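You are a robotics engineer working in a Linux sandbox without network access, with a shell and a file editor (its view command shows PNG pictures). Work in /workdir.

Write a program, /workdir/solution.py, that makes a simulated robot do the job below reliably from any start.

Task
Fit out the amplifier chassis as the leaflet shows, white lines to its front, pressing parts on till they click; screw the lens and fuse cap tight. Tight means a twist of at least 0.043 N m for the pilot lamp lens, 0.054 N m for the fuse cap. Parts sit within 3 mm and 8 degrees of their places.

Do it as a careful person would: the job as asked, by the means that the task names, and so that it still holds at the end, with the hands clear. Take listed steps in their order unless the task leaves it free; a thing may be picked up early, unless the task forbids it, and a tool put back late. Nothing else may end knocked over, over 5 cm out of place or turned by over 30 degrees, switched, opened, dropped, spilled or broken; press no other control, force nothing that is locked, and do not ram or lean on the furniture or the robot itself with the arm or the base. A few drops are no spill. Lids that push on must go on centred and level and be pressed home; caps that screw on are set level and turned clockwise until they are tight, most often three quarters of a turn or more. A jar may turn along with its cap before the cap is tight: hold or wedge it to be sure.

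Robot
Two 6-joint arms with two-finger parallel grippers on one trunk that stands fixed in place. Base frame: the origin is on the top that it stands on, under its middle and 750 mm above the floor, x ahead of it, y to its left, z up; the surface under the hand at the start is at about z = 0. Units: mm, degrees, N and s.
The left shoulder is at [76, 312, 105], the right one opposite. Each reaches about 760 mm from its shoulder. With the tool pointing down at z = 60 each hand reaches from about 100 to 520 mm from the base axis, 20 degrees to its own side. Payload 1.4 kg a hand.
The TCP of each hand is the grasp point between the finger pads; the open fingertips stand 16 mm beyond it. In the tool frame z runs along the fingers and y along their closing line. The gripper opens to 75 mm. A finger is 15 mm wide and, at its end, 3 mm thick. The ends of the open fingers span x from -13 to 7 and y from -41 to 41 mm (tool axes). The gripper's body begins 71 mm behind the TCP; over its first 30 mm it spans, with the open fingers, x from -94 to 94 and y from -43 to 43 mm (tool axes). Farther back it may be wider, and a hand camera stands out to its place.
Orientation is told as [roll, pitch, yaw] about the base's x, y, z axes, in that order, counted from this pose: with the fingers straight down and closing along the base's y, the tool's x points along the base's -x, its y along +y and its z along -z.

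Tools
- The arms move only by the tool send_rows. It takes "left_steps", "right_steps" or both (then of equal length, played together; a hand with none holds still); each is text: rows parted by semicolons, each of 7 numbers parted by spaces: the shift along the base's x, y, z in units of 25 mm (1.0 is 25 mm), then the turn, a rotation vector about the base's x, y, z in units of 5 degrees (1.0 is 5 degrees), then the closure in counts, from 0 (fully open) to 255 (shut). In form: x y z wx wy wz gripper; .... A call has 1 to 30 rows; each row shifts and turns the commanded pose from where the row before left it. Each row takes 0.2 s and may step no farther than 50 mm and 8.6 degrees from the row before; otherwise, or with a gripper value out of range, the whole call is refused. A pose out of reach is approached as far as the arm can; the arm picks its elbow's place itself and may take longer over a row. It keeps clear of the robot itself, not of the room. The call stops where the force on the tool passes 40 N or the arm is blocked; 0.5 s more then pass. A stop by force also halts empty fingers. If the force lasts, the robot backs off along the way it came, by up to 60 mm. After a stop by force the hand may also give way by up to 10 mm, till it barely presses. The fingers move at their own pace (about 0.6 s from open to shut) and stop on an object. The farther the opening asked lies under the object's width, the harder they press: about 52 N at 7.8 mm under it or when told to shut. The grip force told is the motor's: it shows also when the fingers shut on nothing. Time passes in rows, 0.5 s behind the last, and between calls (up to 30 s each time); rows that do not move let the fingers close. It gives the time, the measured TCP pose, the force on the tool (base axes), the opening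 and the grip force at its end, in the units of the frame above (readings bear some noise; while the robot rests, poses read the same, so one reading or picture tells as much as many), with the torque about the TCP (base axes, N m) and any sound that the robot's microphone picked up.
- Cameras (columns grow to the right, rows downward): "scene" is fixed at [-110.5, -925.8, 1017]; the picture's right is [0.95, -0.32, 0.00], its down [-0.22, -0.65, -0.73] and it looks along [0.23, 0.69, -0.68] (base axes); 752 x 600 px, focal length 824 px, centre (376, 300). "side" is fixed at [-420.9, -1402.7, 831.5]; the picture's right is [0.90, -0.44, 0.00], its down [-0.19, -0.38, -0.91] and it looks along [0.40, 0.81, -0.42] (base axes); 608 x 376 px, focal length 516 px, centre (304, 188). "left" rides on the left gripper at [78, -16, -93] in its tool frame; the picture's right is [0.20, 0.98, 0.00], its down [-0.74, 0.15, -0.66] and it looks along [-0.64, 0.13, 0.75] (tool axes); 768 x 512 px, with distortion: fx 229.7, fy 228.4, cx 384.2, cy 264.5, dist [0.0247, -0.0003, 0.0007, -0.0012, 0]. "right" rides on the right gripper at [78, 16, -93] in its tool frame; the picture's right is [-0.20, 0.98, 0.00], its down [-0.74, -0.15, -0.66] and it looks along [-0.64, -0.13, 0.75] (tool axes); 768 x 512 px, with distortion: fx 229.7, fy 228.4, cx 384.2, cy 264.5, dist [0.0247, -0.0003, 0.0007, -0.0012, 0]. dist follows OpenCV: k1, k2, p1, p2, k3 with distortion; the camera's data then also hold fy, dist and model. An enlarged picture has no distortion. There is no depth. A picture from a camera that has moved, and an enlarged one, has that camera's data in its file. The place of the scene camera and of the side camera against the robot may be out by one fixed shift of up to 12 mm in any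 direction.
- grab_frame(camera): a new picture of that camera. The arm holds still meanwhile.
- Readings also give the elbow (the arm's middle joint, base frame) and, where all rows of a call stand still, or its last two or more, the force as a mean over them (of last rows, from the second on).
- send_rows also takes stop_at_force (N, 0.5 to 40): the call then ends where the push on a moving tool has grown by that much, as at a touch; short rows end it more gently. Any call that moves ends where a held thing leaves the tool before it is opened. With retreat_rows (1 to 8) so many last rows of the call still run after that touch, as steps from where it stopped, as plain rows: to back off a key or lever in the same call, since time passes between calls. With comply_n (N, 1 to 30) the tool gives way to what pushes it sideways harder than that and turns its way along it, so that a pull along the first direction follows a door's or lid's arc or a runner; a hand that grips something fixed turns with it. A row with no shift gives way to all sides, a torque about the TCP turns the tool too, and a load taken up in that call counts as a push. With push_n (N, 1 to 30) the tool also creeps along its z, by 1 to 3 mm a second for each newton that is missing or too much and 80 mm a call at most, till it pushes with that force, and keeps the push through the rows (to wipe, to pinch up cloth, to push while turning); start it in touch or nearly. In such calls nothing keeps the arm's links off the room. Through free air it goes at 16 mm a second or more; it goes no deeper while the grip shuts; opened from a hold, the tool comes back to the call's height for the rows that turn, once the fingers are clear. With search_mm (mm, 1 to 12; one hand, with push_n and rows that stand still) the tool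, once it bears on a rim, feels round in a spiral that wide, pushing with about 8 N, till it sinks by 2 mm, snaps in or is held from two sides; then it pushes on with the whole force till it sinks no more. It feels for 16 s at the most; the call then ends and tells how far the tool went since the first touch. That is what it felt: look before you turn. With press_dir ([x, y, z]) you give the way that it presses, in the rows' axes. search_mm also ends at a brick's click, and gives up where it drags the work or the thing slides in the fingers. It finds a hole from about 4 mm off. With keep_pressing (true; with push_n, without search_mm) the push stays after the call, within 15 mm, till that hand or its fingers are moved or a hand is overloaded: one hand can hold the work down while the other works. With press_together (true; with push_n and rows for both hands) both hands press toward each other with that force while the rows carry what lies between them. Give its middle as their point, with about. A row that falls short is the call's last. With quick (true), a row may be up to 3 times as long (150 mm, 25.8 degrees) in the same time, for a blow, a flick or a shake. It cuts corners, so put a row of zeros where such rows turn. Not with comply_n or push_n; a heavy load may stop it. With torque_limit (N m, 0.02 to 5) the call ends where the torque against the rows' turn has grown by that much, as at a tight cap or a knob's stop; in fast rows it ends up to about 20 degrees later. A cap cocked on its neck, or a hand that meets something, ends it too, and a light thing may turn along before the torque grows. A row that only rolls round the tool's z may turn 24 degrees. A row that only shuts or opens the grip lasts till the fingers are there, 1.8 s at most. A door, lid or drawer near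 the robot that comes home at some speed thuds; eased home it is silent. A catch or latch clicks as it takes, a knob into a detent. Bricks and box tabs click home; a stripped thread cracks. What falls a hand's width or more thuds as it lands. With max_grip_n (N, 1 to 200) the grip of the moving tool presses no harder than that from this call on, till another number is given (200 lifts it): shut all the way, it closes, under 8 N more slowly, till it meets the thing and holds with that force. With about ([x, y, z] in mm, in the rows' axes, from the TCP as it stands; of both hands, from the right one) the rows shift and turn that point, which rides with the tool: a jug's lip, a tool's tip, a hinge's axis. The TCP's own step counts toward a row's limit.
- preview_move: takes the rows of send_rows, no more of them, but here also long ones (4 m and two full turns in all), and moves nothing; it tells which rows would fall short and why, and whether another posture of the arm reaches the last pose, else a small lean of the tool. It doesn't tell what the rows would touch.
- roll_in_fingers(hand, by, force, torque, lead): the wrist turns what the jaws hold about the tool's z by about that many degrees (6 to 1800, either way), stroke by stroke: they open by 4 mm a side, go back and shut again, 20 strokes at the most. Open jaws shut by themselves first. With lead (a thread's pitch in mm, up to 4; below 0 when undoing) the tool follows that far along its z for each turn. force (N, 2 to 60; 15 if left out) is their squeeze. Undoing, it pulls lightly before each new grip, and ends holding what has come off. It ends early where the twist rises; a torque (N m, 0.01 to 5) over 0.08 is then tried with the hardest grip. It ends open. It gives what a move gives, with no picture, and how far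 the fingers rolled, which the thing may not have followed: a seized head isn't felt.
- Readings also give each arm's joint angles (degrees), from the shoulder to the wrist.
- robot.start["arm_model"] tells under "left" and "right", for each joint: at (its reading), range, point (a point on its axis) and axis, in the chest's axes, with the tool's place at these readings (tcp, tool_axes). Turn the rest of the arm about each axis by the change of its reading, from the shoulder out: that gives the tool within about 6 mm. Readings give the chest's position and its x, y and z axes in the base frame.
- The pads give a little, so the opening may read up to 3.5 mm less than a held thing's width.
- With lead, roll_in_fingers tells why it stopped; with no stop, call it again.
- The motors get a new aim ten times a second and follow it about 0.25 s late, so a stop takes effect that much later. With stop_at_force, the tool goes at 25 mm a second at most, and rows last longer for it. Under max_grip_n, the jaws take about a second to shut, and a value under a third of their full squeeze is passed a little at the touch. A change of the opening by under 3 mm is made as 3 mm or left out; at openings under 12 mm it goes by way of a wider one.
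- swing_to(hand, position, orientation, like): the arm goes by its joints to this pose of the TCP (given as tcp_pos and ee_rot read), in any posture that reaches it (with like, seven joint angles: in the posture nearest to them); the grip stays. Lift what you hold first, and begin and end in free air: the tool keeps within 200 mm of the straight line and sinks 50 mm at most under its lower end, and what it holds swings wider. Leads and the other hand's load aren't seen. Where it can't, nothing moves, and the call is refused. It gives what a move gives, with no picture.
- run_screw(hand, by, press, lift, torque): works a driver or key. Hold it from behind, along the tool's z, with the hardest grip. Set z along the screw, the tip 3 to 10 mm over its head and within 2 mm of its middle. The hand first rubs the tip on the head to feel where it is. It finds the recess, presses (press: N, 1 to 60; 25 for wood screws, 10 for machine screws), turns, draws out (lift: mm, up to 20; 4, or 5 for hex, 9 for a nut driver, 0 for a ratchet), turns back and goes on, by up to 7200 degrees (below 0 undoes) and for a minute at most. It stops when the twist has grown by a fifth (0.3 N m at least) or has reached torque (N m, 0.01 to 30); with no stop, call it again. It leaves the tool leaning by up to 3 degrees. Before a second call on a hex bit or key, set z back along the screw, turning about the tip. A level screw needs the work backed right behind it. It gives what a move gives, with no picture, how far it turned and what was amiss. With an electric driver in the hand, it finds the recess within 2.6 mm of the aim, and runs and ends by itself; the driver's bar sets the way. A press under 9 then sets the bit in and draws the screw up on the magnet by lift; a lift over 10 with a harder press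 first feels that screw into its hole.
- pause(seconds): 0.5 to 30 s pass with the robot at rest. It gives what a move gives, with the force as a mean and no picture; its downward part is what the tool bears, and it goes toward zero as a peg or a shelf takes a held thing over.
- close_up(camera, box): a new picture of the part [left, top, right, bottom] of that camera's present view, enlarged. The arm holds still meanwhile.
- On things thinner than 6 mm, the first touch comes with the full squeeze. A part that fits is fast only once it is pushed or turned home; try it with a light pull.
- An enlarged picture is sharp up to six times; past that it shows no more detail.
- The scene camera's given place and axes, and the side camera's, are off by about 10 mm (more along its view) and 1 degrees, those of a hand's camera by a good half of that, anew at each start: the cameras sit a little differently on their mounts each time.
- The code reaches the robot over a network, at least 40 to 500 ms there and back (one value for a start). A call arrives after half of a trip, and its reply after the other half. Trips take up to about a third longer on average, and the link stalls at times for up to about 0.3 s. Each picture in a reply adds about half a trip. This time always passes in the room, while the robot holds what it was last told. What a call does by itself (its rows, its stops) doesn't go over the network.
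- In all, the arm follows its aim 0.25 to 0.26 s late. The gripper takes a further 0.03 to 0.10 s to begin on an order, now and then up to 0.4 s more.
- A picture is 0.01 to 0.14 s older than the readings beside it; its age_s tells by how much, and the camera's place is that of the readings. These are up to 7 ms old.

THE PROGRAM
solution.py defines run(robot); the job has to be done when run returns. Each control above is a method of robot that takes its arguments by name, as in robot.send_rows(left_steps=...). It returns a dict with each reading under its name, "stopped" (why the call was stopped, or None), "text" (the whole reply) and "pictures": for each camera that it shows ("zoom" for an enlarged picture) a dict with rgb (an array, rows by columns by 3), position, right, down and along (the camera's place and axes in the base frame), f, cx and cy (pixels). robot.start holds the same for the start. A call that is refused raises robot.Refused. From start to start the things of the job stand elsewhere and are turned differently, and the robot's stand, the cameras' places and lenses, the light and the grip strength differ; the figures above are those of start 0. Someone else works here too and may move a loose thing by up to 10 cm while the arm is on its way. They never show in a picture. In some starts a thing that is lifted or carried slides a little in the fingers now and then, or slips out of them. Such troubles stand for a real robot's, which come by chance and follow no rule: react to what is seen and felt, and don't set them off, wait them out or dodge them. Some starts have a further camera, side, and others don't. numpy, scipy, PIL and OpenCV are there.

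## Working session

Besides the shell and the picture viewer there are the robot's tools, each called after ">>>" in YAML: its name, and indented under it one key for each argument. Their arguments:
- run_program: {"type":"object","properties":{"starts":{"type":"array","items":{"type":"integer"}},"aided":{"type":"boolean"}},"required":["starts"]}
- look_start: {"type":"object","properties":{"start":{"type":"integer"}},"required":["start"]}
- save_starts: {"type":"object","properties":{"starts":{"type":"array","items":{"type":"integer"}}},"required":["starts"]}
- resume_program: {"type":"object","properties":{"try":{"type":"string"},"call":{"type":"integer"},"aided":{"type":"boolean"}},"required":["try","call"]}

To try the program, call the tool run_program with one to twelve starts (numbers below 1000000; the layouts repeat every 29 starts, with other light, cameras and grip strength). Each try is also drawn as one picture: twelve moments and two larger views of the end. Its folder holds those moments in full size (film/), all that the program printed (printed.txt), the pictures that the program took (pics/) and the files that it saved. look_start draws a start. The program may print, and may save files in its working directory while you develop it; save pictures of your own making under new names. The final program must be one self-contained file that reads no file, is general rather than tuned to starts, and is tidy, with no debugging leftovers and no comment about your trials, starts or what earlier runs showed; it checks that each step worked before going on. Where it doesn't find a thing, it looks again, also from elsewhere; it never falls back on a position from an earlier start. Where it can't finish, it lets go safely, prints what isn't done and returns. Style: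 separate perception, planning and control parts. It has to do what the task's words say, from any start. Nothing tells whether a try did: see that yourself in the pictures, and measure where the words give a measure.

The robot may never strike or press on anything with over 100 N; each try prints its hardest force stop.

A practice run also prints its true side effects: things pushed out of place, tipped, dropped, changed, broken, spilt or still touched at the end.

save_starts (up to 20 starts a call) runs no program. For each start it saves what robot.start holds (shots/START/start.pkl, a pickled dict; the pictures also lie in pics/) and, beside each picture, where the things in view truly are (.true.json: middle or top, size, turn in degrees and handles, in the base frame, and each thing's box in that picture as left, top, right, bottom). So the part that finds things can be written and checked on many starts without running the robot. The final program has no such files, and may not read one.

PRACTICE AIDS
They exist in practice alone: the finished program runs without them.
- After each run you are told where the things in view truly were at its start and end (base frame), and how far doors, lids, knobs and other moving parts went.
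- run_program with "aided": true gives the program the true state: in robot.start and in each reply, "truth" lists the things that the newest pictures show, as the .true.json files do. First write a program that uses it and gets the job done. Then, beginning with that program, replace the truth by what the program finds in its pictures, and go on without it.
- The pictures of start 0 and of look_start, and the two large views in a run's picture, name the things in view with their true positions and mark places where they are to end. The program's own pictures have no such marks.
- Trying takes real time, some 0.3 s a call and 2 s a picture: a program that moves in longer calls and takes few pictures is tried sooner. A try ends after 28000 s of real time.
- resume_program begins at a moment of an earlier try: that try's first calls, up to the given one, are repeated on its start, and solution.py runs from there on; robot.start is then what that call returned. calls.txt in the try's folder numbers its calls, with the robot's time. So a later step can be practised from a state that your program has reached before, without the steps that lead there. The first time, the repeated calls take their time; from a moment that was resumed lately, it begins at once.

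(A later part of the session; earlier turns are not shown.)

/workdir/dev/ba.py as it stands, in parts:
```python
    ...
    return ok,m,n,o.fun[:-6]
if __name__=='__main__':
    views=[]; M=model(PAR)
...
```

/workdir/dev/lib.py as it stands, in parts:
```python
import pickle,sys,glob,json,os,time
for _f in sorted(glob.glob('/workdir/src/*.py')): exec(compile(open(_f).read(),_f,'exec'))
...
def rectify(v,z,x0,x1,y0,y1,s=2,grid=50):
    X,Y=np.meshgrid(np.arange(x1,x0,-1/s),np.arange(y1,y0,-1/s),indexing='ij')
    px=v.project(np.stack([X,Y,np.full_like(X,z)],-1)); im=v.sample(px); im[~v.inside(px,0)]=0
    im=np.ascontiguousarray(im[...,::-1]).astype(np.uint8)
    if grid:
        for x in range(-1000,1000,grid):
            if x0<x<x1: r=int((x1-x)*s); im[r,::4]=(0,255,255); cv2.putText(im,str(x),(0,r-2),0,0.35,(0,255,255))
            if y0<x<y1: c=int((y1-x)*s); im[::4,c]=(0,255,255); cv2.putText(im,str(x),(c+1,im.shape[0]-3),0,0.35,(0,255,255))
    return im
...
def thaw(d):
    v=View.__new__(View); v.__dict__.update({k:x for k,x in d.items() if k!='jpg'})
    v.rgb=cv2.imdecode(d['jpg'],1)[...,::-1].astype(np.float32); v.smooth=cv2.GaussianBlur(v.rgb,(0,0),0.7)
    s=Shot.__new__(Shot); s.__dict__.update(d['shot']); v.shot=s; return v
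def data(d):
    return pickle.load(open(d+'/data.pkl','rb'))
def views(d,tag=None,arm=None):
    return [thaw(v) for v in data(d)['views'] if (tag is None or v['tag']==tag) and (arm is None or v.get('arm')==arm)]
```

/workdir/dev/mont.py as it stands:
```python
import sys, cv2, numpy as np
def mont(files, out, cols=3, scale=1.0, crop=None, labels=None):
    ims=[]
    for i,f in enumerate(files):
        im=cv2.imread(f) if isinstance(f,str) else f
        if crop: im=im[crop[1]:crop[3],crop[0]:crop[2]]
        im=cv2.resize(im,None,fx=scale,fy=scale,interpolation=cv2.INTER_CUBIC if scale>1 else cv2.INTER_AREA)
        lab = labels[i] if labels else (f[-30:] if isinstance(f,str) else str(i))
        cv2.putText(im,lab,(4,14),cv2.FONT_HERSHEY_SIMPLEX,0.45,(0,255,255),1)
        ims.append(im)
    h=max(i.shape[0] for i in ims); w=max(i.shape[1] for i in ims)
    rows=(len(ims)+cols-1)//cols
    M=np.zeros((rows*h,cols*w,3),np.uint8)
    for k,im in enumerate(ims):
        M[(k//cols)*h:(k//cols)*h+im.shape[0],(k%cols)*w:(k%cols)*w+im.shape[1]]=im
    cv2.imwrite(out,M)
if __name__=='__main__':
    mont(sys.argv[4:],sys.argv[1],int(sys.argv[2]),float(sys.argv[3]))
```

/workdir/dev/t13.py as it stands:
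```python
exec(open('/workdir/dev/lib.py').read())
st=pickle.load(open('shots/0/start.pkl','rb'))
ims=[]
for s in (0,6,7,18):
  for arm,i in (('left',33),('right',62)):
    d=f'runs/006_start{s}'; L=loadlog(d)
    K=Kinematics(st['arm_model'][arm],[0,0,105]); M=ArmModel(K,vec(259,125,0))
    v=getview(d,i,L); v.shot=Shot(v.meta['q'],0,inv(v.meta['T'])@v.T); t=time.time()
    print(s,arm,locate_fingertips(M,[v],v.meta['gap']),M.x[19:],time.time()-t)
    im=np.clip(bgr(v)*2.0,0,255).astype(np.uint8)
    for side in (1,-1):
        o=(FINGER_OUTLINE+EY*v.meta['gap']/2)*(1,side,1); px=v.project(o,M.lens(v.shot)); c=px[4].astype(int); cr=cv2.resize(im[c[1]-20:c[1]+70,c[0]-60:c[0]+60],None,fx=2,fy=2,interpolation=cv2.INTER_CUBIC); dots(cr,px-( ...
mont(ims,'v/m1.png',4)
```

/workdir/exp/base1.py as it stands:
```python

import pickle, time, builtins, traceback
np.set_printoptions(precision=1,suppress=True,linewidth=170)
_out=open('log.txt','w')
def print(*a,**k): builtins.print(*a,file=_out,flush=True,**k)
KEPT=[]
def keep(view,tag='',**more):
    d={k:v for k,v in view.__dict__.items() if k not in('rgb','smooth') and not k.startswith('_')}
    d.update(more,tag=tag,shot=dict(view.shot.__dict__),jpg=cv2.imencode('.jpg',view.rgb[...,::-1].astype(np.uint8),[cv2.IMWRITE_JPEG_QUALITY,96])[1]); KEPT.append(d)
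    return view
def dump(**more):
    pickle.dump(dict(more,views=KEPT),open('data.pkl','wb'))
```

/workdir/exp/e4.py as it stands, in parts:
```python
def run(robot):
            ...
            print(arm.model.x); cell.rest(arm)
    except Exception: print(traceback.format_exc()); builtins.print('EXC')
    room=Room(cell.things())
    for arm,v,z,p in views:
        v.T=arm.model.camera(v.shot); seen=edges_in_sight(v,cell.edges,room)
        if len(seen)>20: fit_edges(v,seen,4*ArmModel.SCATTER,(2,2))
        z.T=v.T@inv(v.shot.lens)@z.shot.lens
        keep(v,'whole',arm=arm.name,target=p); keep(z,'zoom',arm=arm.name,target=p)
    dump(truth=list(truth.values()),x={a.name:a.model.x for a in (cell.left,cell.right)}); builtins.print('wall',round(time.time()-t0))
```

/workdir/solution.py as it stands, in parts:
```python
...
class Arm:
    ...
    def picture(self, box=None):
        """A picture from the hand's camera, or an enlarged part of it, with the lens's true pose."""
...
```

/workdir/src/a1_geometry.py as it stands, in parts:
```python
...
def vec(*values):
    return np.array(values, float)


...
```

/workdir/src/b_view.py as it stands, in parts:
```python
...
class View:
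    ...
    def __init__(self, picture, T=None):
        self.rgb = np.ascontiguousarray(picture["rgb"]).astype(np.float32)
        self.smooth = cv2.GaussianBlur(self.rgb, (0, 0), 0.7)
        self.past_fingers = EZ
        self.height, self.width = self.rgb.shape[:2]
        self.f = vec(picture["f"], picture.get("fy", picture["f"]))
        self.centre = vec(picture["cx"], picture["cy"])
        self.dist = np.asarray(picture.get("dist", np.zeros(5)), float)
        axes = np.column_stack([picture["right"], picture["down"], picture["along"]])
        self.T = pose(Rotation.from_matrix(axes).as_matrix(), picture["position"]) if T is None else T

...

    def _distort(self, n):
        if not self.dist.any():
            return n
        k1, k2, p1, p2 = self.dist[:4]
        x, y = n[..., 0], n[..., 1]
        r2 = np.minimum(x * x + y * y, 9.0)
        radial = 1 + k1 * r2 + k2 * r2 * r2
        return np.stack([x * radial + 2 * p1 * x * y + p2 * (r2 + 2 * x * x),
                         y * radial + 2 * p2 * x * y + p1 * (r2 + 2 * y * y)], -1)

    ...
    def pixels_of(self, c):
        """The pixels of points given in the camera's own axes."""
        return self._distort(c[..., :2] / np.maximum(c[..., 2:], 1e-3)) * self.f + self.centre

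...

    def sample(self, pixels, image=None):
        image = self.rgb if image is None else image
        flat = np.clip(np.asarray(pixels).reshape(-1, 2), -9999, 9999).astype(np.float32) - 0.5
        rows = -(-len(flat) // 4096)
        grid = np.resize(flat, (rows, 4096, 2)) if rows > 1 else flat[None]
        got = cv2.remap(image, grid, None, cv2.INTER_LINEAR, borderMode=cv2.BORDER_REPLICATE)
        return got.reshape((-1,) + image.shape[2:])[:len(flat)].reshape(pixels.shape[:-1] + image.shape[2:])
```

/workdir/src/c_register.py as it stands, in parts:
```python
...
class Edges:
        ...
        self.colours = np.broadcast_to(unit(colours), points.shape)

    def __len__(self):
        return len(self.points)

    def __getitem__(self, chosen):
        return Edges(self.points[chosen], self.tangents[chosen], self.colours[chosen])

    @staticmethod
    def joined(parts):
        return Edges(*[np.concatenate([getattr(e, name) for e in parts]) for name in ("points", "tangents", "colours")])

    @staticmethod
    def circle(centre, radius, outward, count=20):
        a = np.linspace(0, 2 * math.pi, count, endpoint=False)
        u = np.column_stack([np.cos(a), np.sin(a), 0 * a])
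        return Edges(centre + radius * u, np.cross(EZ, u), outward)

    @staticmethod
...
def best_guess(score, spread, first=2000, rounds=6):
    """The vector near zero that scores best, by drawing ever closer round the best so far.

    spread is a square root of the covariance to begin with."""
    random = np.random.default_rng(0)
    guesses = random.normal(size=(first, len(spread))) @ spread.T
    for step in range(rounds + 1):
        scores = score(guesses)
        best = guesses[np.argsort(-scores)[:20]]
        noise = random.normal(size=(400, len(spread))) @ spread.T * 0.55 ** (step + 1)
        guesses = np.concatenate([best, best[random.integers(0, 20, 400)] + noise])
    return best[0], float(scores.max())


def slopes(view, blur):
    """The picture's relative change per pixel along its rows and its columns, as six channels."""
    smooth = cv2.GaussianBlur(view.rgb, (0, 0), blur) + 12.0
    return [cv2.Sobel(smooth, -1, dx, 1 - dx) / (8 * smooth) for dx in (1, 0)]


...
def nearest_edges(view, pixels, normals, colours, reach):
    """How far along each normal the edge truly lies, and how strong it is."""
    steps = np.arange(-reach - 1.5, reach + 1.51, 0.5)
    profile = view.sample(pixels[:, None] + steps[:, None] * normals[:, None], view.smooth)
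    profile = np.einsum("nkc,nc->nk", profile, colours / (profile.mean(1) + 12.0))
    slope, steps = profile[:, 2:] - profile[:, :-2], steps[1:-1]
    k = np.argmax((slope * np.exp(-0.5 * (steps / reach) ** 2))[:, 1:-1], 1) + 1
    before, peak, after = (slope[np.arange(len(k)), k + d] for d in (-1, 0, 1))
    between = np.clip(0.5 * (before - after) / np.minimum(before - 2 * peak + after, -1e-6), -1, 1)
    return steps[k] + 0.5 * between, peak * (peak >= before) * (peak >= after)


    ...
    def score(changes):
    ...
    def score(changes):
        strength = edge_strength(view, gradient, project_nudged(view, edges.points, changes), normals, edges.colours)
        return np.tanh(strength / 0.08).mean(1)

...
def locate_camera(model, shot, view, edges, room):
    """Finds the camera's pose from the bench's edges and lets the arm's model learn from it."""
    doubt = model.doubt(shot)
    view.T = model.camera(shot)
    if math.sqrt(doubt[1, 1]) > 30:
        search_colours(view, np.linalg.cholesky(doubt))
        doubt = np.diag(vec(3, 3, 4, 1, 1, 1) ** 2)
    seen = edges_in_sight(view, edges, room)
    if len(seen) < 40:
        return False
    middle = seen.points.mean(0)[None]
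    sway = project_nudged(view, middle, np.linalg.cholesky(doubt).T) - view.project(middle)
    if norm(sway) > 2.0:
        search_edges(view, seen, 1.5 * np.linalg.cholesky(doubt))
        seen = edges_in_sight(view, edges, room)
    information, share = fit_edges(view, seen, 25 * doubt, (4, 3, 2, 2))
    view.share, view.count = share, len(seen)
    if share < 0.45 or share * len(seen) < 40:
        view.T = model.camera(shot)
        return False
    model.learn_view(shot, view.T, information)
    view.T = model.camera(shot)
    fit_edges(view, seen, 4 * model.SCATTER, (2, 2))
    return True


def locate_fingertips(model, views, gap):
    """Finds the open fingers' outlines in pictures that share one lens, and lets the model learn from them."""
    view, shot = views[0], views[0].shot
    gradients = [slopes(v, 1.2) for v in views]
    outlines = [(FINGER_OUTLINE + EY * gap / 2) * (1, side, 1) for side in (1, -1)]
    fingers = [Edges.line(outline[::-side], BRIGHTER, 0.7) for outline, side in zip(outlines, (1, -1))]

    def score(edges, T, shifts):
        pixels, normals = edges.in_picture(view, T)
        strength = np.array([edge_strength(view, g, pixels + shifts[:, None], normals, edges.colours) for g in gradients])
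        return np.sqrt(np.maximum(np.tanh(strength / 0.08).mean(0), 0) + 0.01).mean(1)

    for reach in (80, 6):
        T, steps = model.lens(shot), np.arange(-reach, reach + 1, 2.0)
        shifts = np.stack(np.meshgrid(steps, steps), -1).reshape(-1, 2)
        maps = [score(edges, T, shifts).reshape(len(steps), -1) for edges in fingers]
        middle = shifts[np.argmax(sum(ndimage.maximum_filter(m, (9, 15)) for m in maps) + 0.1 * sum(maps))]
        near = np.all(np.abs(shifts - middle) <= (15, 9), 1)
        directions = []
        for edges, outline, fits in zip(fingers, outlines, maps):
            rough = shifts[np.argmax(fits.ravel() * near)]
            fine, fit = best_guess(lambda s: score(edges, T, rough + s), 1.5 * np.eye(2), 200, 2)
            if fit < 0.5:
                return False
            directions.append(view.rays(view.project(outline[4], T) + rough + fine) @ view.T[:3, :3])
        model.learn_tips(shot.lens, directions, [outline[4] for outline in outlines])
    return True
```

```bash
cd /workdir; python3 - <<'E'
s=open('/workdir/src/b_view.py').read()
s=s.replace('np.ascontiguousarray(picture["rgb"]).astype(np.float32)','np.ascontiguousarray(picture["rgb"], np.uint8)')
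s=s.replace("        self.smooth = cv2.GaussianBlur(self.rgb, (0, 0), 0.7)\n","")
s=s.replace('''    def _distort(self, n):''','''    def blurred(self, sigma=0.7):
        return cv2.GaussianBlur(self.rgb.astype(np.float32), (0, 0), sigma)

    def _distort(self, n):''')
s=s.replace("    def sample(self, pixels, image=None):\n        image = self.rgb if image is None else image\n","    @staticmethod\n    def sample(pixels, image):\n")
open('/workdir/src/b_view.py','w').write(s)
s=open('/workdir/src/c_register.py').read()
s=s.replace("cv2.GaussianBlur(view.rgb, (0, 0), blur) + 12.0","view.blurred(blur) + 12.0").replace("view.smooth","view.blurred()")
s=s.replace('''        scores = score(guesses)
''','''        scores = np.concatenate([score(guesses[i:i + 210]) for i in range(0, len(guesses), 210)])
''')
s=s.replace("maps = [score(edges, T, shifts).reshape(len(steps), -1) for edges in fingers]","maps = [np.array([score(edges, T, row) for row in np.split(shifts, len(steps))]) for edges in fingers]")
s=s.replace("    if len(seen) < 40:\n        return False\n","    fewest = 20 if np.trace(doubt) < 6 else 40\n    if len(seen) < fewest:\n        return False\n").replace("share * len(seen) < 40","share * len(seen) < fewest")
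open('/workdir/src/c_register.py','w').write(s)
s=open('/workdir/dev/lib.py').read()
s=s.replace("[...,::-1].astype(np.float32); v.smooth=cv2.GaussianBlur(v.rgb,(0,0),0.7)","[...,::-1].copy()").replace("im=v.sample(px)","im=v.sample(px,v.rgb)")
open('/workdir/dev/lib.py','w').write(s)
s=open('/workdir/exp/base1.py').read()
s=s.replace("import pickle,","import resource, pickle,")
s+="""def usage(): r=resource.getrusage(0); return f'cpu {r.ru_utime+r.ru_stime:.0f} mem {r.ru_maxrss//1024}'
cv2.setNumThreads(1)
"""
open('/workdir/exp/base1.py','w').write(s)
s=open('/workdir/exp/e4.py').read()
s=s.replace("builtins.print('wall',round(time.time()-t0))","builtins.print('wall',round(time.time()-t0),usage())")
open('/workdir/exp/e4.py','w').write(s)
E
cat src/*.py exp/base1.py exp/e4.py > solution.py; sed -i 's/^from=//' dev/t11.py; python3 dev/t11.py | head -4; python3 dev/t13.py | head -3; env | grep -i thread
```

```text
runs/007_start0
0 False 195 0.11 [0. 0. 0. 0. 0. 0.] [ 41.39 101.7   15.11] 1.7
1 False 129 0.37 [0. 0. 0. 0. 0. 0.] [ 41.53 100.68  11.34] 1.8
2 True 231 0.77 [ 9.58 23.91  5.02  2.79 -0.58  1.39] [ 41.32 100.68  11.54] 1.8
0 left True [-2.19  2.94 -0.37 -0.16 -0.1  -0.04] 0.09874510765075684
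0 right True [ 8.82 -9.02  1.14 -0.81  0.41  1.98] 0.10718083381652832
6 left True [ 0.84  2.49  1.6  -0.4   0.08  0.35] 0.09331583976745605
```

>>> run_program:
  starts: [0,4,5,6,11,12,18,22,23]
  aided: true

```text
start 0: the program ran to its end; ended at 121 s after 104 calls; force stops 0; side effects: none; picture: runs/012_start0/film.png
truly, at the start (base frame, mm): mains fuse middle [217.0, 347.0, 25.0], turned -90.0 degrees; power tube middle [416.0, 348.0, 16.0], turned -5.0 degrees; power tube middle [417.0, 586.0, 16.0], turned -165.0 degrees; rectifier tube middle [275.0, 530.0, 25.0], turned 125.0 degrees; filter capacitor middle [216.0, 414.0, 25.0], turned 41.0 degrees; preamp tube middle [270.0, 452.0, 42.0], turned -90.0 degrees; preamp tube middle [206.0, 528.0, 19.0], turned -173.0 degrees; preamp tube middle [216.0, 473.0, 19.0], turned -31.0 degrees; tube shield middle [227.0, -267.0, 21.0], turned -52.0 degrees; tube shield middle [339.0, -287.0, 41.0], turned -90.0 degrees; tube shield middle [339.0, -339.0, 41.0], turned -90.0 degrees; fuse cap middle [166.0, -270.0, 22.0], turned 172.0 degrees; pilot lamp lens middle [232.0, -184.0, 17.0], turned 0.0 degrees; amplifier knob middle [327.0, -145.0, 18.0], turned -45.0 degrees; amplifier knob middle [329.0, -224.0, 18.0], turned -97.0 degrees; amplifier knob middle [276.0, -243.0, 18.0], turned -80.0 degrees
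truly, at the end (base frame, mm): power tube middle [416.0, 348.0, 16.0], turned -5.0 degrees; power tube middle [417.0, 586.0, 16.0], turned -165.0 degrees; rectifier tube middle [275.0, 530.0, 25.0], turned 125.0 degrees; filter capacitor middle [216.0, 414.0, 25.0], turned 41.0 degrees; preamp tube middle [270.0, 452.0, 42.0], turned -90.0 degrees; preamp tube middle [206.0, 528.0, 19.0], turned -173.0 degrees; preamp tube middle [216.0, 473.0, 19.0], turned -31.0 degrees; tube shield middle [227.0, -267.0, 21.0], turned -52.0 degrees; tube shield middle [339.0, -287.0, 41.0], turned -90.0 degrees; tube shield middle [339.0, -339.0, 41.0], turned -90.0 degrees; fuse cap middle [166.0, -270.0, 22.0], turned 172.0 degrees; pilot lamp lens middle [232.0, -184.0, 17.0], turned 0.0 degrees; amplifier knob middle [327.0, -145.0, 18.0], turned -45.0 degrees; amplifier knob middle [329.0, -224.0, 18.0], turned -97.0 degrees; amplifier knob middle [276.0, -243.0, 18.0], turned -80.0 degrees; amplifier knob middle [274.0, -322.0, 18.0], turned -15.0 degrees
wall 190 cpu 13 mem 236

start 4: the program ran to its end; ended at 124 s after 104 calls; force stops 0; side effects: none; picture: runs/012_start4/film.png
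truly, at the start (base frame, mm): power tube middle [276.0, 634.0, 24.0], turned 122.0 degrees; power tube middle [331.0, 451.0, 51.0], turned -120.0 degrees; rectifier tube middle [210.0, 726.0, 16.0], turned -83.0 degrees; filter capacitor middle [331.0, 509.0, 46.0], turned -110.0 degrees; preamp tube middle [230.0, 588.0, 19.0], turned -89.0 degrees; preamp tube middle [209.0, 539.0, 19.0], turned 18.0 degrees; preamp tube middle [333.0, 679.0, 10.0], turned 114.0 degrees; tube shield middle [339.0, -135.0, 41.0], turned -90.0 degrees; tube shield middle [305.0, -186.0, 21.0], turned 151.0 degrees; tube shield middle [215.0, -110.0, 21.0], turned -35.0 degrees; fuse cap middle [348.0, -235.0, 22.0], turned 16.0 degrees; pilot lamp lens middle [312.0, -29.0, 17.0], turned -22.0 degrees; amplifier knob middle [231.0, -42.0, 18.0], turned 150.0 degrees; amplifier knob middle [276.0, -95.0, 18.0], turned -125.0 degrees; amplifier knob middle [276.0, -143.0, 18.0], turned -80.0 degrees; amplifier knob middle [239.0, -201.0, 18.0], turned 78.0 degrees
truly, at the end (base frame, mm): power tube middle [276.0, 634.0, 24.0], turned 122.0 degrees; power tube middle [331.0, 451.0, 51.0], turned -120.0 degrees; rectifier tube middle [210.0, 726.0, 16.0], turned -83.0 degrees; filter capacitor middle [331.0, 509.0, 46.0], turned -110.0 degrees; preamp tube middle [230.0, 588.0, 19.0], turned -89.0 degrees; preamp tube middle [209.0, 539.0, 19.0], turned 18.0 degrees; preamp tube middle [333.0, 679.0, 10.0], turned 114.0 degrees; tube shield middle [339.0, -135.0, 41.0], turned -90.0 degrees; tube shield middle [305.0, -186.0, 21.0], turned 151.0 degrees; tube shield middle [215.0, -110.0, 21.0], turned -35.0 degrees; fuse cap middle [348.0, -235.0, 22.0], turned 16.0 degrees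; pilot lamp lens middle [312.0, -29.0, 17.0], turned -22.0 degrees; amplifier knob middle [231.0, -42.0, 18.0], turned 150.0 degrees; amplifier knob middle [276.0, -95.0, 18.0], turned -125.0 degrees; amplifier knob middle [276.0, -143.0, 18.0], turned -80.0 degrees; amplifier knob middle [239.0, -201.0, 18.0], turned 78.0 degrees
wall 197 cpu 13 mem 237

start 5: the program ran to its end; ended at 122 s after 106 calls; force stops 0; side effects: none; picture: runs/012_start5/film.png
truly, at the start (base frame, mm): power tube middle [283.0, 622.0, 24.0], turned -143.0 degrees; power tube middle [296.0, 441.0, 49.0], turned -17.0 degrees; rectifier tube middle [420.0, 685.0, 15.0], turned -165.0 degrees; filter capacitor middle [428.0, 552.0, 16.0], turned 178.0 degrees; preamp tube middle [241.0, 595.0, 19.0], turned -19.0 degrees; preamp tube middle [203.0, 527.0, 19.0], turned -116.0 degrees; preamp tube middle [221.0, 646.0, 19.0], turned 118.0 degrees; tube shield middle [339.0, -135.0, 41.0], turned -90.0 degrees; tube shield middle [327.0, -195.0, 21.0], turned -6.0 degrees; tube shield middle [152.0, -195.0, 21.0], turned -59.0 degrees; fuse cap middle [138.0, 93.0, 22.0], turned -142.0 degrees; pilot lamp lens middle [325.0, -29.0, 17.0], turned -62.0 degrees; amplifier knob middle [222.0, -89.0, 18.0], turned -125.0 degrees; amplifier knob middle [333.0, -81.0, 18.0], turned 85.0 degrees; amplifier knob middle [276.0, -143.0, 18.0], turned -80.0 degrees; amplifier knob middle [257.0, -192.0, 18.0], turned 58.0 degrees
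truly, at the end (base frame, mm): power tube middle [283.0, 622.0, 24.0], turned -143.0 degrees; power tube middle [296.0, 441.0, 49.0], turned -17.0 degrees; rectifier tube middle [420.0, 685.0, 15.0], turned -165.0 degrees; filter capacitor middle [428.0, 552.0, 16.0], turned 178.0 degrees; preamp tube middle [241.0, 595.0, 19.0], turned -19.0 degrees; preamp tube middle [203.0, 527.0, 19.0], turned -116.0 degrees; preamp tube middle [221.0, 646.0, 19.0], turned 118.0 degrees; tube shield middle [339.0, -135.0, 41.0], turned -90.0 degrees; tube shield middle [327.0, -195.0, 21.0], turned -6.0 degrees; tube shield middle [152.0, -195.0, 21.0], turned -59.0 degrees; fuse cap middle [138.0, 93.0, 22.0], turned -142.0 degrees; pilot lamp lens middle [325.0, -29.0, 17.0], turned -62.0 degrees; amplifier knob middle [222.0, -89.0, 18.0], turned -125.0 degrees; amplifier knob middle [333.0, -81.0, 18.0], turned 85.0 degrees; amplifier knob middle [276.0, -143.0, 18.0], turned -80.0 degrees; amplifier knob middle [257.0, -192.0, 18.0], turned 58.0 degrees
wall 190 cpu 15 mem 236

start 6: the program ran to its end; ended at 139 s after 104 calls; force stops 0; side effects: none; picture: runs/012_start6/film.png
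truly, at the start (base frame, mm): mains fuse middle [217.0, 447.0, 25.0], turned -90.0 degrees; power tube middle [413.0, 653.0, 15.0], turned 18.0 degrees; power tube middle [331.0, 451.0, 51.0], turned -120.0 degrees; rectifier tube middle [252.0, 623.0, 25.0], turned -41.0 degrees; filter capacitor middle [225.0, 537.0, 25.0], turned -17.0 degrees; preamp tube middle [270.0, 552.0, 42.0], turned -90.0 degrees; preamp tube middle [270.0, 502.0, 42.0], turned -90.0 degrees; preamp tube middle [270.0, 452.0, 42.0], turned -90.0 degrees; tube shield middle [290.0, -192.0, 21.0], turned 89.0 degrees; tube shield middle [339.0, -187.0, 41.0], turned -90.0 degrees; tube shield middle [284.0, -241.0, 21.0], turned -12.0 degrees; fuse cap middle [136.0, 14.0, 22.0], turned -135.0 degrees; pilot lamp lens middle [312.0, -25.0, 17.0], turned -46.0 degrees; amplifier knob middle [256.0, -29.0, 18.0], turned 167.0 degrees; amplifier knob middle [279.0, -75.0, 18.0], turned -71.0 degrees; amplifier knob middle [286.0, -144.0, 18.0], turned -42.0 degrees
truly, at the end (base frame, mm): mains fuse middle [217.0, 447.0, 25.0], turned -90.0 degrees; power tube middle [413.0, 653.0, 15.0], turned 18.0 degrees; power tube middle [331.0, 451.0, 51.0], turned -120.0 degrees; rectifier tube middle [252.0, 623.0, 25.0], turned -41.0 degrees; filter capacitor middle [225.0, 537.0, 25.0], turned -17.0 degrees; preamp tube middle [270.0, 552.0, 42.0], turned -90.0 degrees; preamp tube middle [270.0, 502.0, 42.0], turned -90.0 degrees; preamp tube middle [270.0, 452.0, 42.0], turned -90.0 degrees; tube shield middle [290.0, -192.0, 21.0], turned 89.0 degrees; tube shield middle [339.0, -187.0, 41.0], turned -90.0 degrees; tube shield middle [284.0, -241.0, 21.0], turned -12.0 degrees; fuse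 cap middle [136.0, 14.0, 22.0], turned -135.0 degrees; pilot lamp lens middle [312.0, -25.0, 17.0], turned -46.0 degrees; amplifier knob middle [256.0, -29.0, 18.0], turned 167.0 degrees; amplifier knob middle [279.0, -75.0, 18.0], turned -71.0 degrees; amplifier knob middle [286.0, -144.0, 18.0], turned -42.0 degrees
wall 207 cpu 13 mem 236

start 11: the program ran to its end; ended at 121 s after 104 calls; force stops 0; side effects: none; picture: runs/012_start11/film.png
truly, at the start (base frame, mm): mains fuse middle [217.0, 397.0, 25.0], turned -90.0 degrees; power tube middle [331.0, 517.0, 51.0], turned -65.0 degrees; power tube middle [331.0, 401.0, 51.0], turned -120.0 degrees; rectifier tube middle [281.0, 585.0, 25.0], turned 175.0 degrees; filter capacitor middle [331.0, 459.0, 46.0], turned -110.0 degrees; preamp tube middle [233.0, 521.0, 19.0], turned 164.0 degrees; preamp tube middle [231.0, 577.0, 19.0], turned 152.0 degrees; preamp tube middle [210.0, 431.0, 19.0], turned -73.0 degrees; tube shield middle [339.0, -185.0, 41.0], turned -90.0 degrees; tube shield middle [339.0, -237.0, 41.0], turned -90.0 degrees; tube shield middle [182.0, -311.0, 22.0], turned -3.0 degrees; fuse cap middle [217.0, -87.0, 22.0], turned -90.0 degrees; pilot lamp lens middle [329.0, -79.0, 17.0], turned -112.0 degrees; amplifier knob middle [276.0, -97.0, 18.0], turned -70.0 degrees; amplifier knob middle [225.0, -149.0, 18.0], turned 92.0 degrees; amplifier knob middle [276.0, -193.0, 18.0], turned -80.0 degrees
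truly, at the end (base frame, mm): power tube middle [331.0, 517.0, 51.0], turned -65.0 degrees; power tube middle [331.0, 401.0, 51.0], turned -120.0 degrees; rectifier tube middle [281.0, 585.0, 25.0], turned 175.0 degrees; filter capacitor middle [331.0, 459.0, 46.0], turned -110.0 degrees; preamp tube middle [233.0, 521.0, 19.0], turned 164.0 degrees; preamp tube middle [231.0, 577.0, 19.0], turned 152.0 degrees; preamp tube middle [210.0, 431.0, 19.0], turned -73.0 degrees; tube shield middle [339.0, -185.0, 41.0], turned -90.0 degrees; tube shield middle [339.0, -237.0, 41.0], turned -90.0 degrees; tube shield middle [182.0, -311.0, 22.0], turned -3.0 degrees; fuse cap middle [217.0, -87.0, 22.0], turned -90.0 degrees; pilot lamp lens middle [329.0, -79.0, 17.0], turned -112.0 degrees; amplifier knob middle [276.0, -97.0, 18.0], turned -70.0 degrees; amplifier knob middle [225.0, -149.0, 18.0], turned 92.0 degrees; amplifier knob middle [276.0, -193.0, 18.0], turned -80.0 degrees; amplifier knob middle [236.0, -280.0, 18.0], turned 92.0 degrees
wall 190 cpu 13 mem 236

start 12: the program ran to its end; ended at 119 s after 104 calls; force stops 0; side effects: none; picture: runs/012_start12/film.png
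truly, at the start (base frame, mm): mains fuse middle [217.0, 447.0, 25.0], turned -90.0 degrees; power tube middle [331.0, 567.0, 51.0], turned -65.0 degrees; power tube middle [331.0, 451.0, 51.0], turned -120.0 degrees; rectifier tube middle [331.0, 625.0, 56.0], turned -75.0 degrees; filter capacitor middle [331.0, 509.0, 46.0], turned -110.0 degrees; preamp tube middle [226.0, 545.0, 19.0], turned -34.0 degrees; preamp tube middle [238.0, 499.0, 19.0], turned -171.0 degrees; preamp tube middle [223.0, 642.0, 19.0], turned -95.0 degrees; tube shield middle [339.0, -135.0, 41.0], turned -90.0 degrees; tube shield middle [339.0, -187.0, 41.0], turned -90.0 degrees; tube shield middle [219.0, -268.0, 20.0], turned -8.0 degrees; fuse cap middle [210.0, -222.0, 22.0], turned 25.0 degrees; amplifier knob middle [292.0, -33.0, 18.0], turned 35.0 degrees; amplifier knob middle [239.0, -101.0, 18.0], turned -29.0 degrees; amplifier knob middle [276.0, -143.0, 18.0], turned -80.0 degrees; amplifier knob middle [232.0, -152.0, 18.0], turned -149.0 degrees
truly, at the end (base frame, mm): power tube middle [331.0, 567.0, 51.0], turned -65.0 degrees; power tube middle [331.0, 451.0, 51.0], turned -120.0 degrees; rectifier tube middle [331.0, 625.0, 56.0], turned -75.0 degrees; filter capacitor middle [331.0, 509.0, 46.0], turned -110.0 degrees; preamp tube middle [238.0, 499.0, 19.0], turned -171.0 degrees; preamp tube middle [223.0, 642.0, 19.0], turned -95.0 degrees; tube shield middle [339.0, -135.0, 41.0], turned -90.0 degrees; tube shield middle [339.0, -187.0, 41.0], turned -90.0 degrees; tube shield middle [219.0, -268.0, 20.0], turned -8.0 degrees; fuse cap middle [210.0, -222.0, 22.0], turned 25.0 degrees; pilot lamp lens middle [339.0, -84.0, 17.0], turned -90.0 degrees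; amplifier knob middle [292.0, -33.0, 18.0], turned 35.0 degrees; amplifier knob middle [239.0, -101.0, 18.0], turned -29.0 degrees; amplifier knob middle [276.0, -143.0, 18.0], turned -80.0 degrees; amplifier knob middle [232.0, -152.0, 18.0], turned -149.0 degrees; amplifier knob middle [272.0, -249.0, 18.0], turned 41.0 degrees
wall 193 cpu 13 mem 236

start 18: the program ran to its end; ended at 148 s after 104 calls; force stops 0; side effects: none; picture: runs/012_start18/film.png
truly, at the start (base frame, mm): mains fuse middle [217.0, 397.0, 25.0], turned -90.0 degrees; power tube middle [331.0, 517.0, 51.0], turned -65.0 degrees; power tube middle [254.0, 574.0, 25.0], turned 3.0 degrees; rectifier tube middle [331.0, 575.0, 56.0], turned -75.0 degrees; filter capacitor middle [331.0, 459.0, 46.0], turned -110.0 degrees; preamp tube middle [207.0, 435.0, 19.0], turned -42.0 degrees; preamp tube middle [220.0, 516.0, 19.0], turned 17.0 degrees; preamp tube middle [309.0, 397.0, 37.0], turned 137.0 degrees; tube shield middle [339.0, -185.0, 41.0], turned -90.0 degrees; tube shield middle [339.0, -237.0, 41.0], turned -90.0 degrees; tube shield middle [366.0, -307.0, 18.0], turned 111.0 degrees; fuse cap middle [188.0, -131.0, 22.0], turned -105.0 degrees; pilot lamp lens middle [263.0, -88.0, 17.0], turned -40.0 degrees; amplifier knob middle [323.0, -88.0, 18.0], turned -13.0 degrees; amplifier knob middle [228.0, -155.0, 18.0], turned -13.0 degrees; amplifier knob middle [223.0, -229.0, 18.0], turned -94.0 degrees
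truly, at the end (base frame, mm): power tube middle [331.0, 517.0, 51.0], turned -65.0 degrees; power tube middle [254.0, 574.0, 25.0], turned 3.0 degrees; rectifier tube middle [331.0, 575.0, 56.0], turned -75.0 degrees; filter capacitor middle [331.0, 459.0, 46.0], turned -110.0 degrees; preamp tube middle [207.0, 435.0, 19.0], turned -42.0 degrees; preamp tube middle [220.0, 516.0, 19.0], turned 17.0 degrees; preamp tube middle [309.0, 397.0, 37.0], turned 137.0 degrees; tube shield middle [339.0, -185.0, 41.0], turned -90.0 degrees; tube shield middle [339.0, -237.0, 41.0], turned -90.0 degrees; tube shield middle [366.0, -307.0, 18.0], turned 111.0 degrees; fuse cap middle [188.0, -131.0, 22.0], turned -105.0 degrees; pilot lamp lens middle [263.0, -88.0, 17.0], turned -40.0 degrees; amplifier knob middle [323.0, -88.0, 18.0], turned -13.0 degrees; amplifier knob middle [228.0, -155.0, 18.0], turned -13.0 degrees; amplifier knob middle [223.0, -229.0, 18.0], turned -94.0 degrees; amplifier knob middle [271.0, -182.0, 18.0], turned -65.0 degrees
wall 213 cpu 13 mem 236

start 22: the program ran to its end; ended at 118 s after 104 calls; force stops 0; side effects: none; picture: runs/012_start22/film.png
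truly, at the start (base frame, mm): mains fuse middle [216.0, 446.0, 25.0], turned -98.0 degrees; power tube middle [379.0, 601.0, 15.0], turned 8.0 degrees; power tube middle [331.0, 451.0, 51.0], turned -120.0 degrees; rectifier tube middle [212.0, 524.0, 25.0], turned 58.0 degrees; filter capacitor middle [331.0, 509.0, 46.0], turned -110.0 degrees; preamp tube middle [253.0, 637.0, 19.0], turned -57.0 degrees; preamp tube middle [231.0, 588.0, 19.0], turned 92.0 degrees; preamp tube middle [231.0, 473.0, 23.0], turned 81.0 degrees; tube shield middle [226.0, -203.0, 21.0], turned 149.0 degrees; tube shield middle [339.0, -187.0, 41.0], turned -90.0 degrees; tube shield middle [193.0, -251.0, 21.0], turned -162.0 degrees; fuse cap middle [157.0, -50.0, 22.0], turned -7.0 degrees; pilot lamp lens middle [234.0, -82.0, 17.0], turned 122.0 degrees; amplifier knob middle [330.0, -79.0, 18.0], turned 131.0 degrees; amplifier knob middle [277.0, -118.0, 18.0], turned 64.0 degrees; amplifier knob middle [223.0, -139.0, 18.0], turned 48.0 degrees
truly, at the end (base frame, mm): power tube middle [379.0, 601.0, 15.0], turned 8.0 degrees; power tube middle [331.0, 451.0, 51.0], turned -120.0 degrees; rectifier tube middle [212.0, 524.0, 25.0], turned 58.0 degrees; filter capacitor middle [331.0, 509.0, 46.0], turned -110.0 degrees; preamp tube middle [253.0, 637.0, 19.0], turned -57.0 degrees; preamp tube middle [231.0, 588.0, 19.0], turned 92.0 degrees; preamp tube middle [231.0, 473.0, 23.0], turned 81.0 degrees; tube shield middle [226.0, -203.0, 21.0], turned 149.0 degrees; tube shield middle [339.0, -187.0, 41.0], turned -90.0 degrees; tube shield middle [193.0, -251.0, 21.0], turned -162.0 degrees; fuse cap middle [157.0, -50.0, 22.0], turned -7.0 degrees; pilot lamp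 lens middle [234.0, -82.0, 17.0], turned 122.0 degrees; amplifier knob middle [330.0, -79.0, 18.0], turned 131.0 degrees; amplifier knob middle [277.0, -118.0, 18.0], turned 64.0 degrees; amplifier knob middle [223.0, -139.0, 18.0], turned 48.0 degrees; amplifier knob middle [276.0, -191.0, 18.0], turned -50.0 degrees
wall 183 cpu 13 mem 236

start 23: the program ran to its end; ended at 113 s after 104 calls; force stops 0; side effects: none; picture: runs/012_start23/film.png
truly, at the start (base frame, mm): mains fuse middle [217.0, 397.0, 25.0], turned -90.0 degrees; power tube middle [424.0, 591.0, 15.0], turned -155.0 degrees; power tube middle [219.0, 499.0, 25.0], turned -134.0 degrees; rectifier tube middle [291.0, 575.0, 25.0], turned 84.0 degrees; filter capacitor middle [331.0, 459.0, 46.0], turned -110.0 degrees; preamp tube middle [212.0, 449.0, 19.0], turned -85.0 degrees; preamp tube middle [229.0, 554.0, 19.0], turned -107.0 degrees; preamp tube middle [326.0, 403.0, 37.0], turned -34.0 degrees; tube shield middle [224.0, -245.0, 21.0], turned 163.0 degrees; tube shield middle [339.0, -237.0, 41.0], turned -90.0 degrees; tube shield middle [345.0, -308.0, 21.0], turned 124.0 degrees; fuse cap middle [192.0, -194.0, 22.0], turned -119.0 degrees; pilot lamp lens middle [339.0, -134.0, 17.0], turned -90.0 degrees; amplifier knob middle [305.0, -80.0, 18.0], turned -77.0 degrees; amplifier knob middle [276.0, -145.0, 18.0], turned -125.0 degrees; amplifier knob middle [325.0, -183.0, 18.0], turned -42.0 degrees
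truly, at the end (base frame, mm): power tube middle [424.0, 591.0, 15.0], turned -155.0 degrees; power tube middle [219.0, 499.0, 25.0], turned -134.0 degrees; rectifier tube middle [291.0, 575.0, 25.0], turned 84.0 degrees; filter capacitor middle [331.0, 459.0, 46.0], turned -110.0 degrees; preamp tube middle [212.0, 449.0, 19.0], turned -85.0 degrees; preamp tube middle [229.0, 554.0, 19.0], turned -107.0 degrees; preamp tube middle [326.0, 403.0, 37.0], turned -34.0 degrees; tube shield middle [224.0, -245.0, 21.0], turned 163.0 degrees; tube shield middle [339.0, -237.0, 41.0], turned -90.0 degrees; tube shield middle [345.0, -308.0, 21.0], turned 124.0 degrees; fuse cap middle [192.0, -194.0, 22.0], turned -119.0 degrees; pilot lamp lens middle [339.0, -134.0, 17.0], turned -90.0 degrees; amplifier knob middle [305.0, -80.0, 18.0], turned -77.0 degrees; amplifier knob middle [276.0, -145.0, 18.0], turned -125.0 degrees; amplifier knob middle [325.0, -183.0, 18.0], turned -42.0 degrees; amplifier knob middle [276.0, -241.0, 18.0], turned -50.0 degrees
wall 181 cpu 13 mem 236
```

```bash
cd /workdir; cat >> dev/lib.py <<'E'
SURVEY={int(os.path.dirname(f).split('start')[1]):os.path.dirname(f) for f in sorted(glob.glob('/workdir/runs/01[0-2]_start*/data.pkl'))}
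CY={0:100,1:200,2:100,3:200,4:200,5:200,6:200,7:50,8:100,9:200,10:100,11:150,12:200,13:200,14:150,15:50,16:100,17:100,18:150,19:200,20:200,21:200,22:200,23:150,24:100,25:100,26:100,27:50,28:150}
def truth(s):
    out={}
    T=list(data(SURVEY[s])['truth']) if s in SURVEY else []
    for f in glob.glob(f'/workdir/shots/{s}/pics/*.true.json'): T+=json.load(open(f))['things']
    for t in T:
        if 'centre' in t: out[(t['name'],tuple(t['centre']))]=dict(t,p=vec(*t['centre'])-(259.3,CY[s],0))
    return list(out.values())
def gain(im,g=None):
    g=g or 200/np.percentile(im,95); return np.clip(im*g,0,255).astype(np.uint8)
E
python3 - <<'E'
exec(open('/workdir/dev/lib.py').read())
print(SURVEY.keys())
ims=[]
for s in (0,5):
    V=views(SURVEY[s],'whole','left')
    for i in (8,9):
        ims.append(gain(rectify(V[i],0,-130,330,130,700,1.3)))
mont(ims,'v/m1.png',2)
E
```

```text
dict_keys([9, 1, 10, 2, 3, 7, 0, 11, 12, 18, 22, 23, 4, 5, 6])
```

View /workdir/v/m1.png

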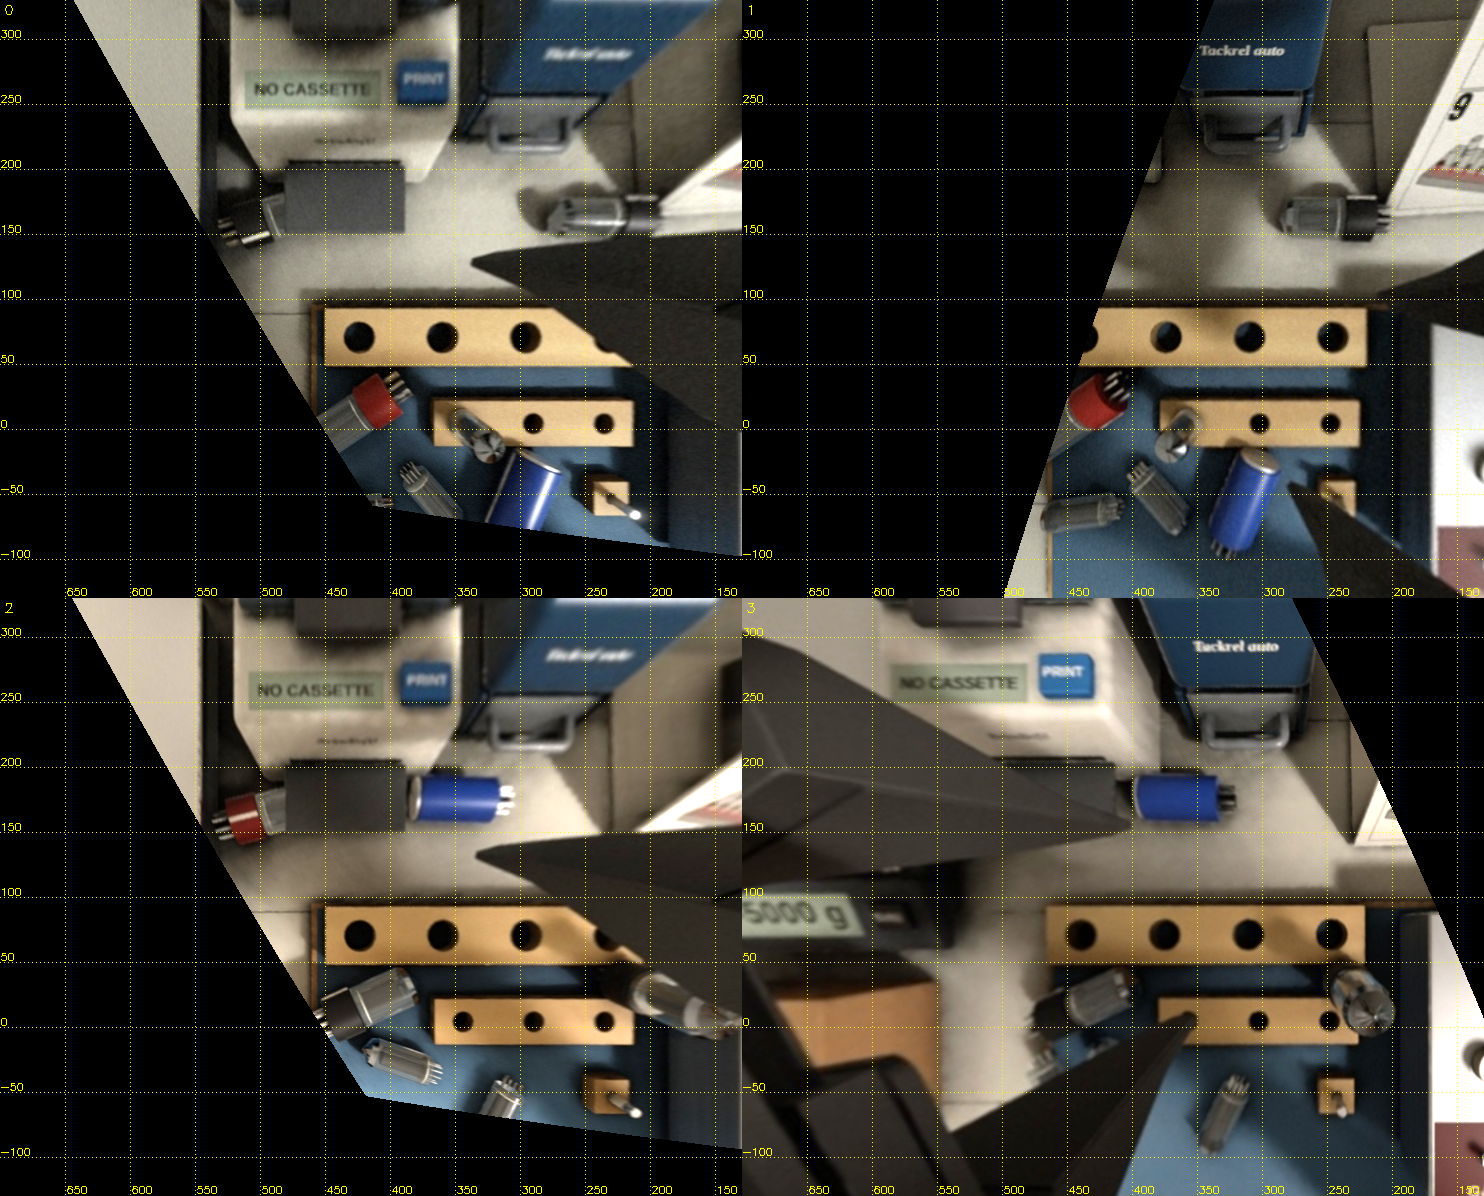

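```bash
cd /workdir; cat > dev/vox.py <<'E'
exec(open('/workdir/dev/lib.py').read())
def vote(arm,x0,x1,y0,y1,zs,out,idx=None):
    X,Y=np.meshgrid(np.arange(x1,x0,-1.5),np.arange(y1,y0,-1.5),indexing='ij')
    S=np.zeros((len(zs),)+X.shape,np.float32); N=S.copy()
    for s in (0,5,7,11,9,2,18):
        for v in views(SURVEY[s],'whole',arm):
            g=slopes(v,0.9); m=np.sqrt((g[0]**2+g[1]**2).sum(2)); m=m/(cv2.GaussianBlur(m,(0,0),4)+0.02); m=np.clip(m-0.7,0,1.2).astype(np.float32)
            # mask: above the fingers, or well beside them
            U,W=np.meshgrid(np.arange(768),np.arange(512)); ok=(W<225)|((abs(U-384)>110+(W-225)*1.6))
            im=np.dstack([m*ok,ok]).astype(np.float32)
            for k,z in enumerate(zs):
                c=(np.stack([X[::6,::6],Y[::6,::6],np.full(X[::6,::6].shape,z)],-1)-v.eye)@v.T[:3,:3]; px=v.pixels_of(c)-0.5; px[c[...,2]<30]=-1e4
                mp=cv2.warpAffine(np.clip(px,-1e4,1e4).astype(np.float32),np.array([[6,0,0],[0,6,0.]]),X.shape[::-1],flags=cv2.INTER_CUBIC,borderMode=cv2.BORDER_REPLICATE)
                r=cv2.remap(im,mp,None,cv2.INTER_LINEAR); S[k]+=r[...,0]; N[k]+=r[...,1]
    M=S/(N+8); k=M.argmax(0); best=M.max(0)
    pickle.dump((M,X,Y,zs),open(out+'.pkl','wb'))
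    hue=(np.array(zs)[k]/zs[-1]*150).astype(np.uint8); val=np.clip((best-0.12)*900,0,255).astype(np.uint8)
    im=cv2.cvtColor(np.dstack([hue,np.full_like(hue,255),val]),cv2.COLOR_HSV2BGR); im=cv2.resize(im,None,fx=3,fy=3,interpolation=cv2.INTER_NEAREST)
    for x in range(-1000,1000,50):
        if x0<x<x1: r=int((x1-x)*2); im[r,::5]=200; cv2.putText(im,str(x),(0,r-2),0,0.4,(255,255,255))
        if y0<x<y1: c=int((y1-x)*2); im[::5,c]=200; cv2.putText(im,str(x),(c+1,im.shape[0]-3),0,0.4,(255,255,255))
    for i,z in enumerate(range(0,int(zs[-1])+1,10)):
        c=cv2.cvtColor(np.uint8([[[z/zs[-1]*150,255,255]]]),cv2.COLOR_HSV2BGR)[0,0]; cv2.putText(im,str(z),(40+i*42,14),0,0.55,tuple(int(a) for a in c),2)
    cv2.imwrite(out+'.png',im)
if __name__=='__main__':
    vote('left',-130,320,0,680,list(range(0,151,3)),'v/voxl'); vote('right',-130,320,-680,0,list(range(0,151,3)),'v/voxr')
E
time python3 dev/vox.py
```

```text
real	1m9.176s
user	0m54.221s
sys	0m9.856s
```

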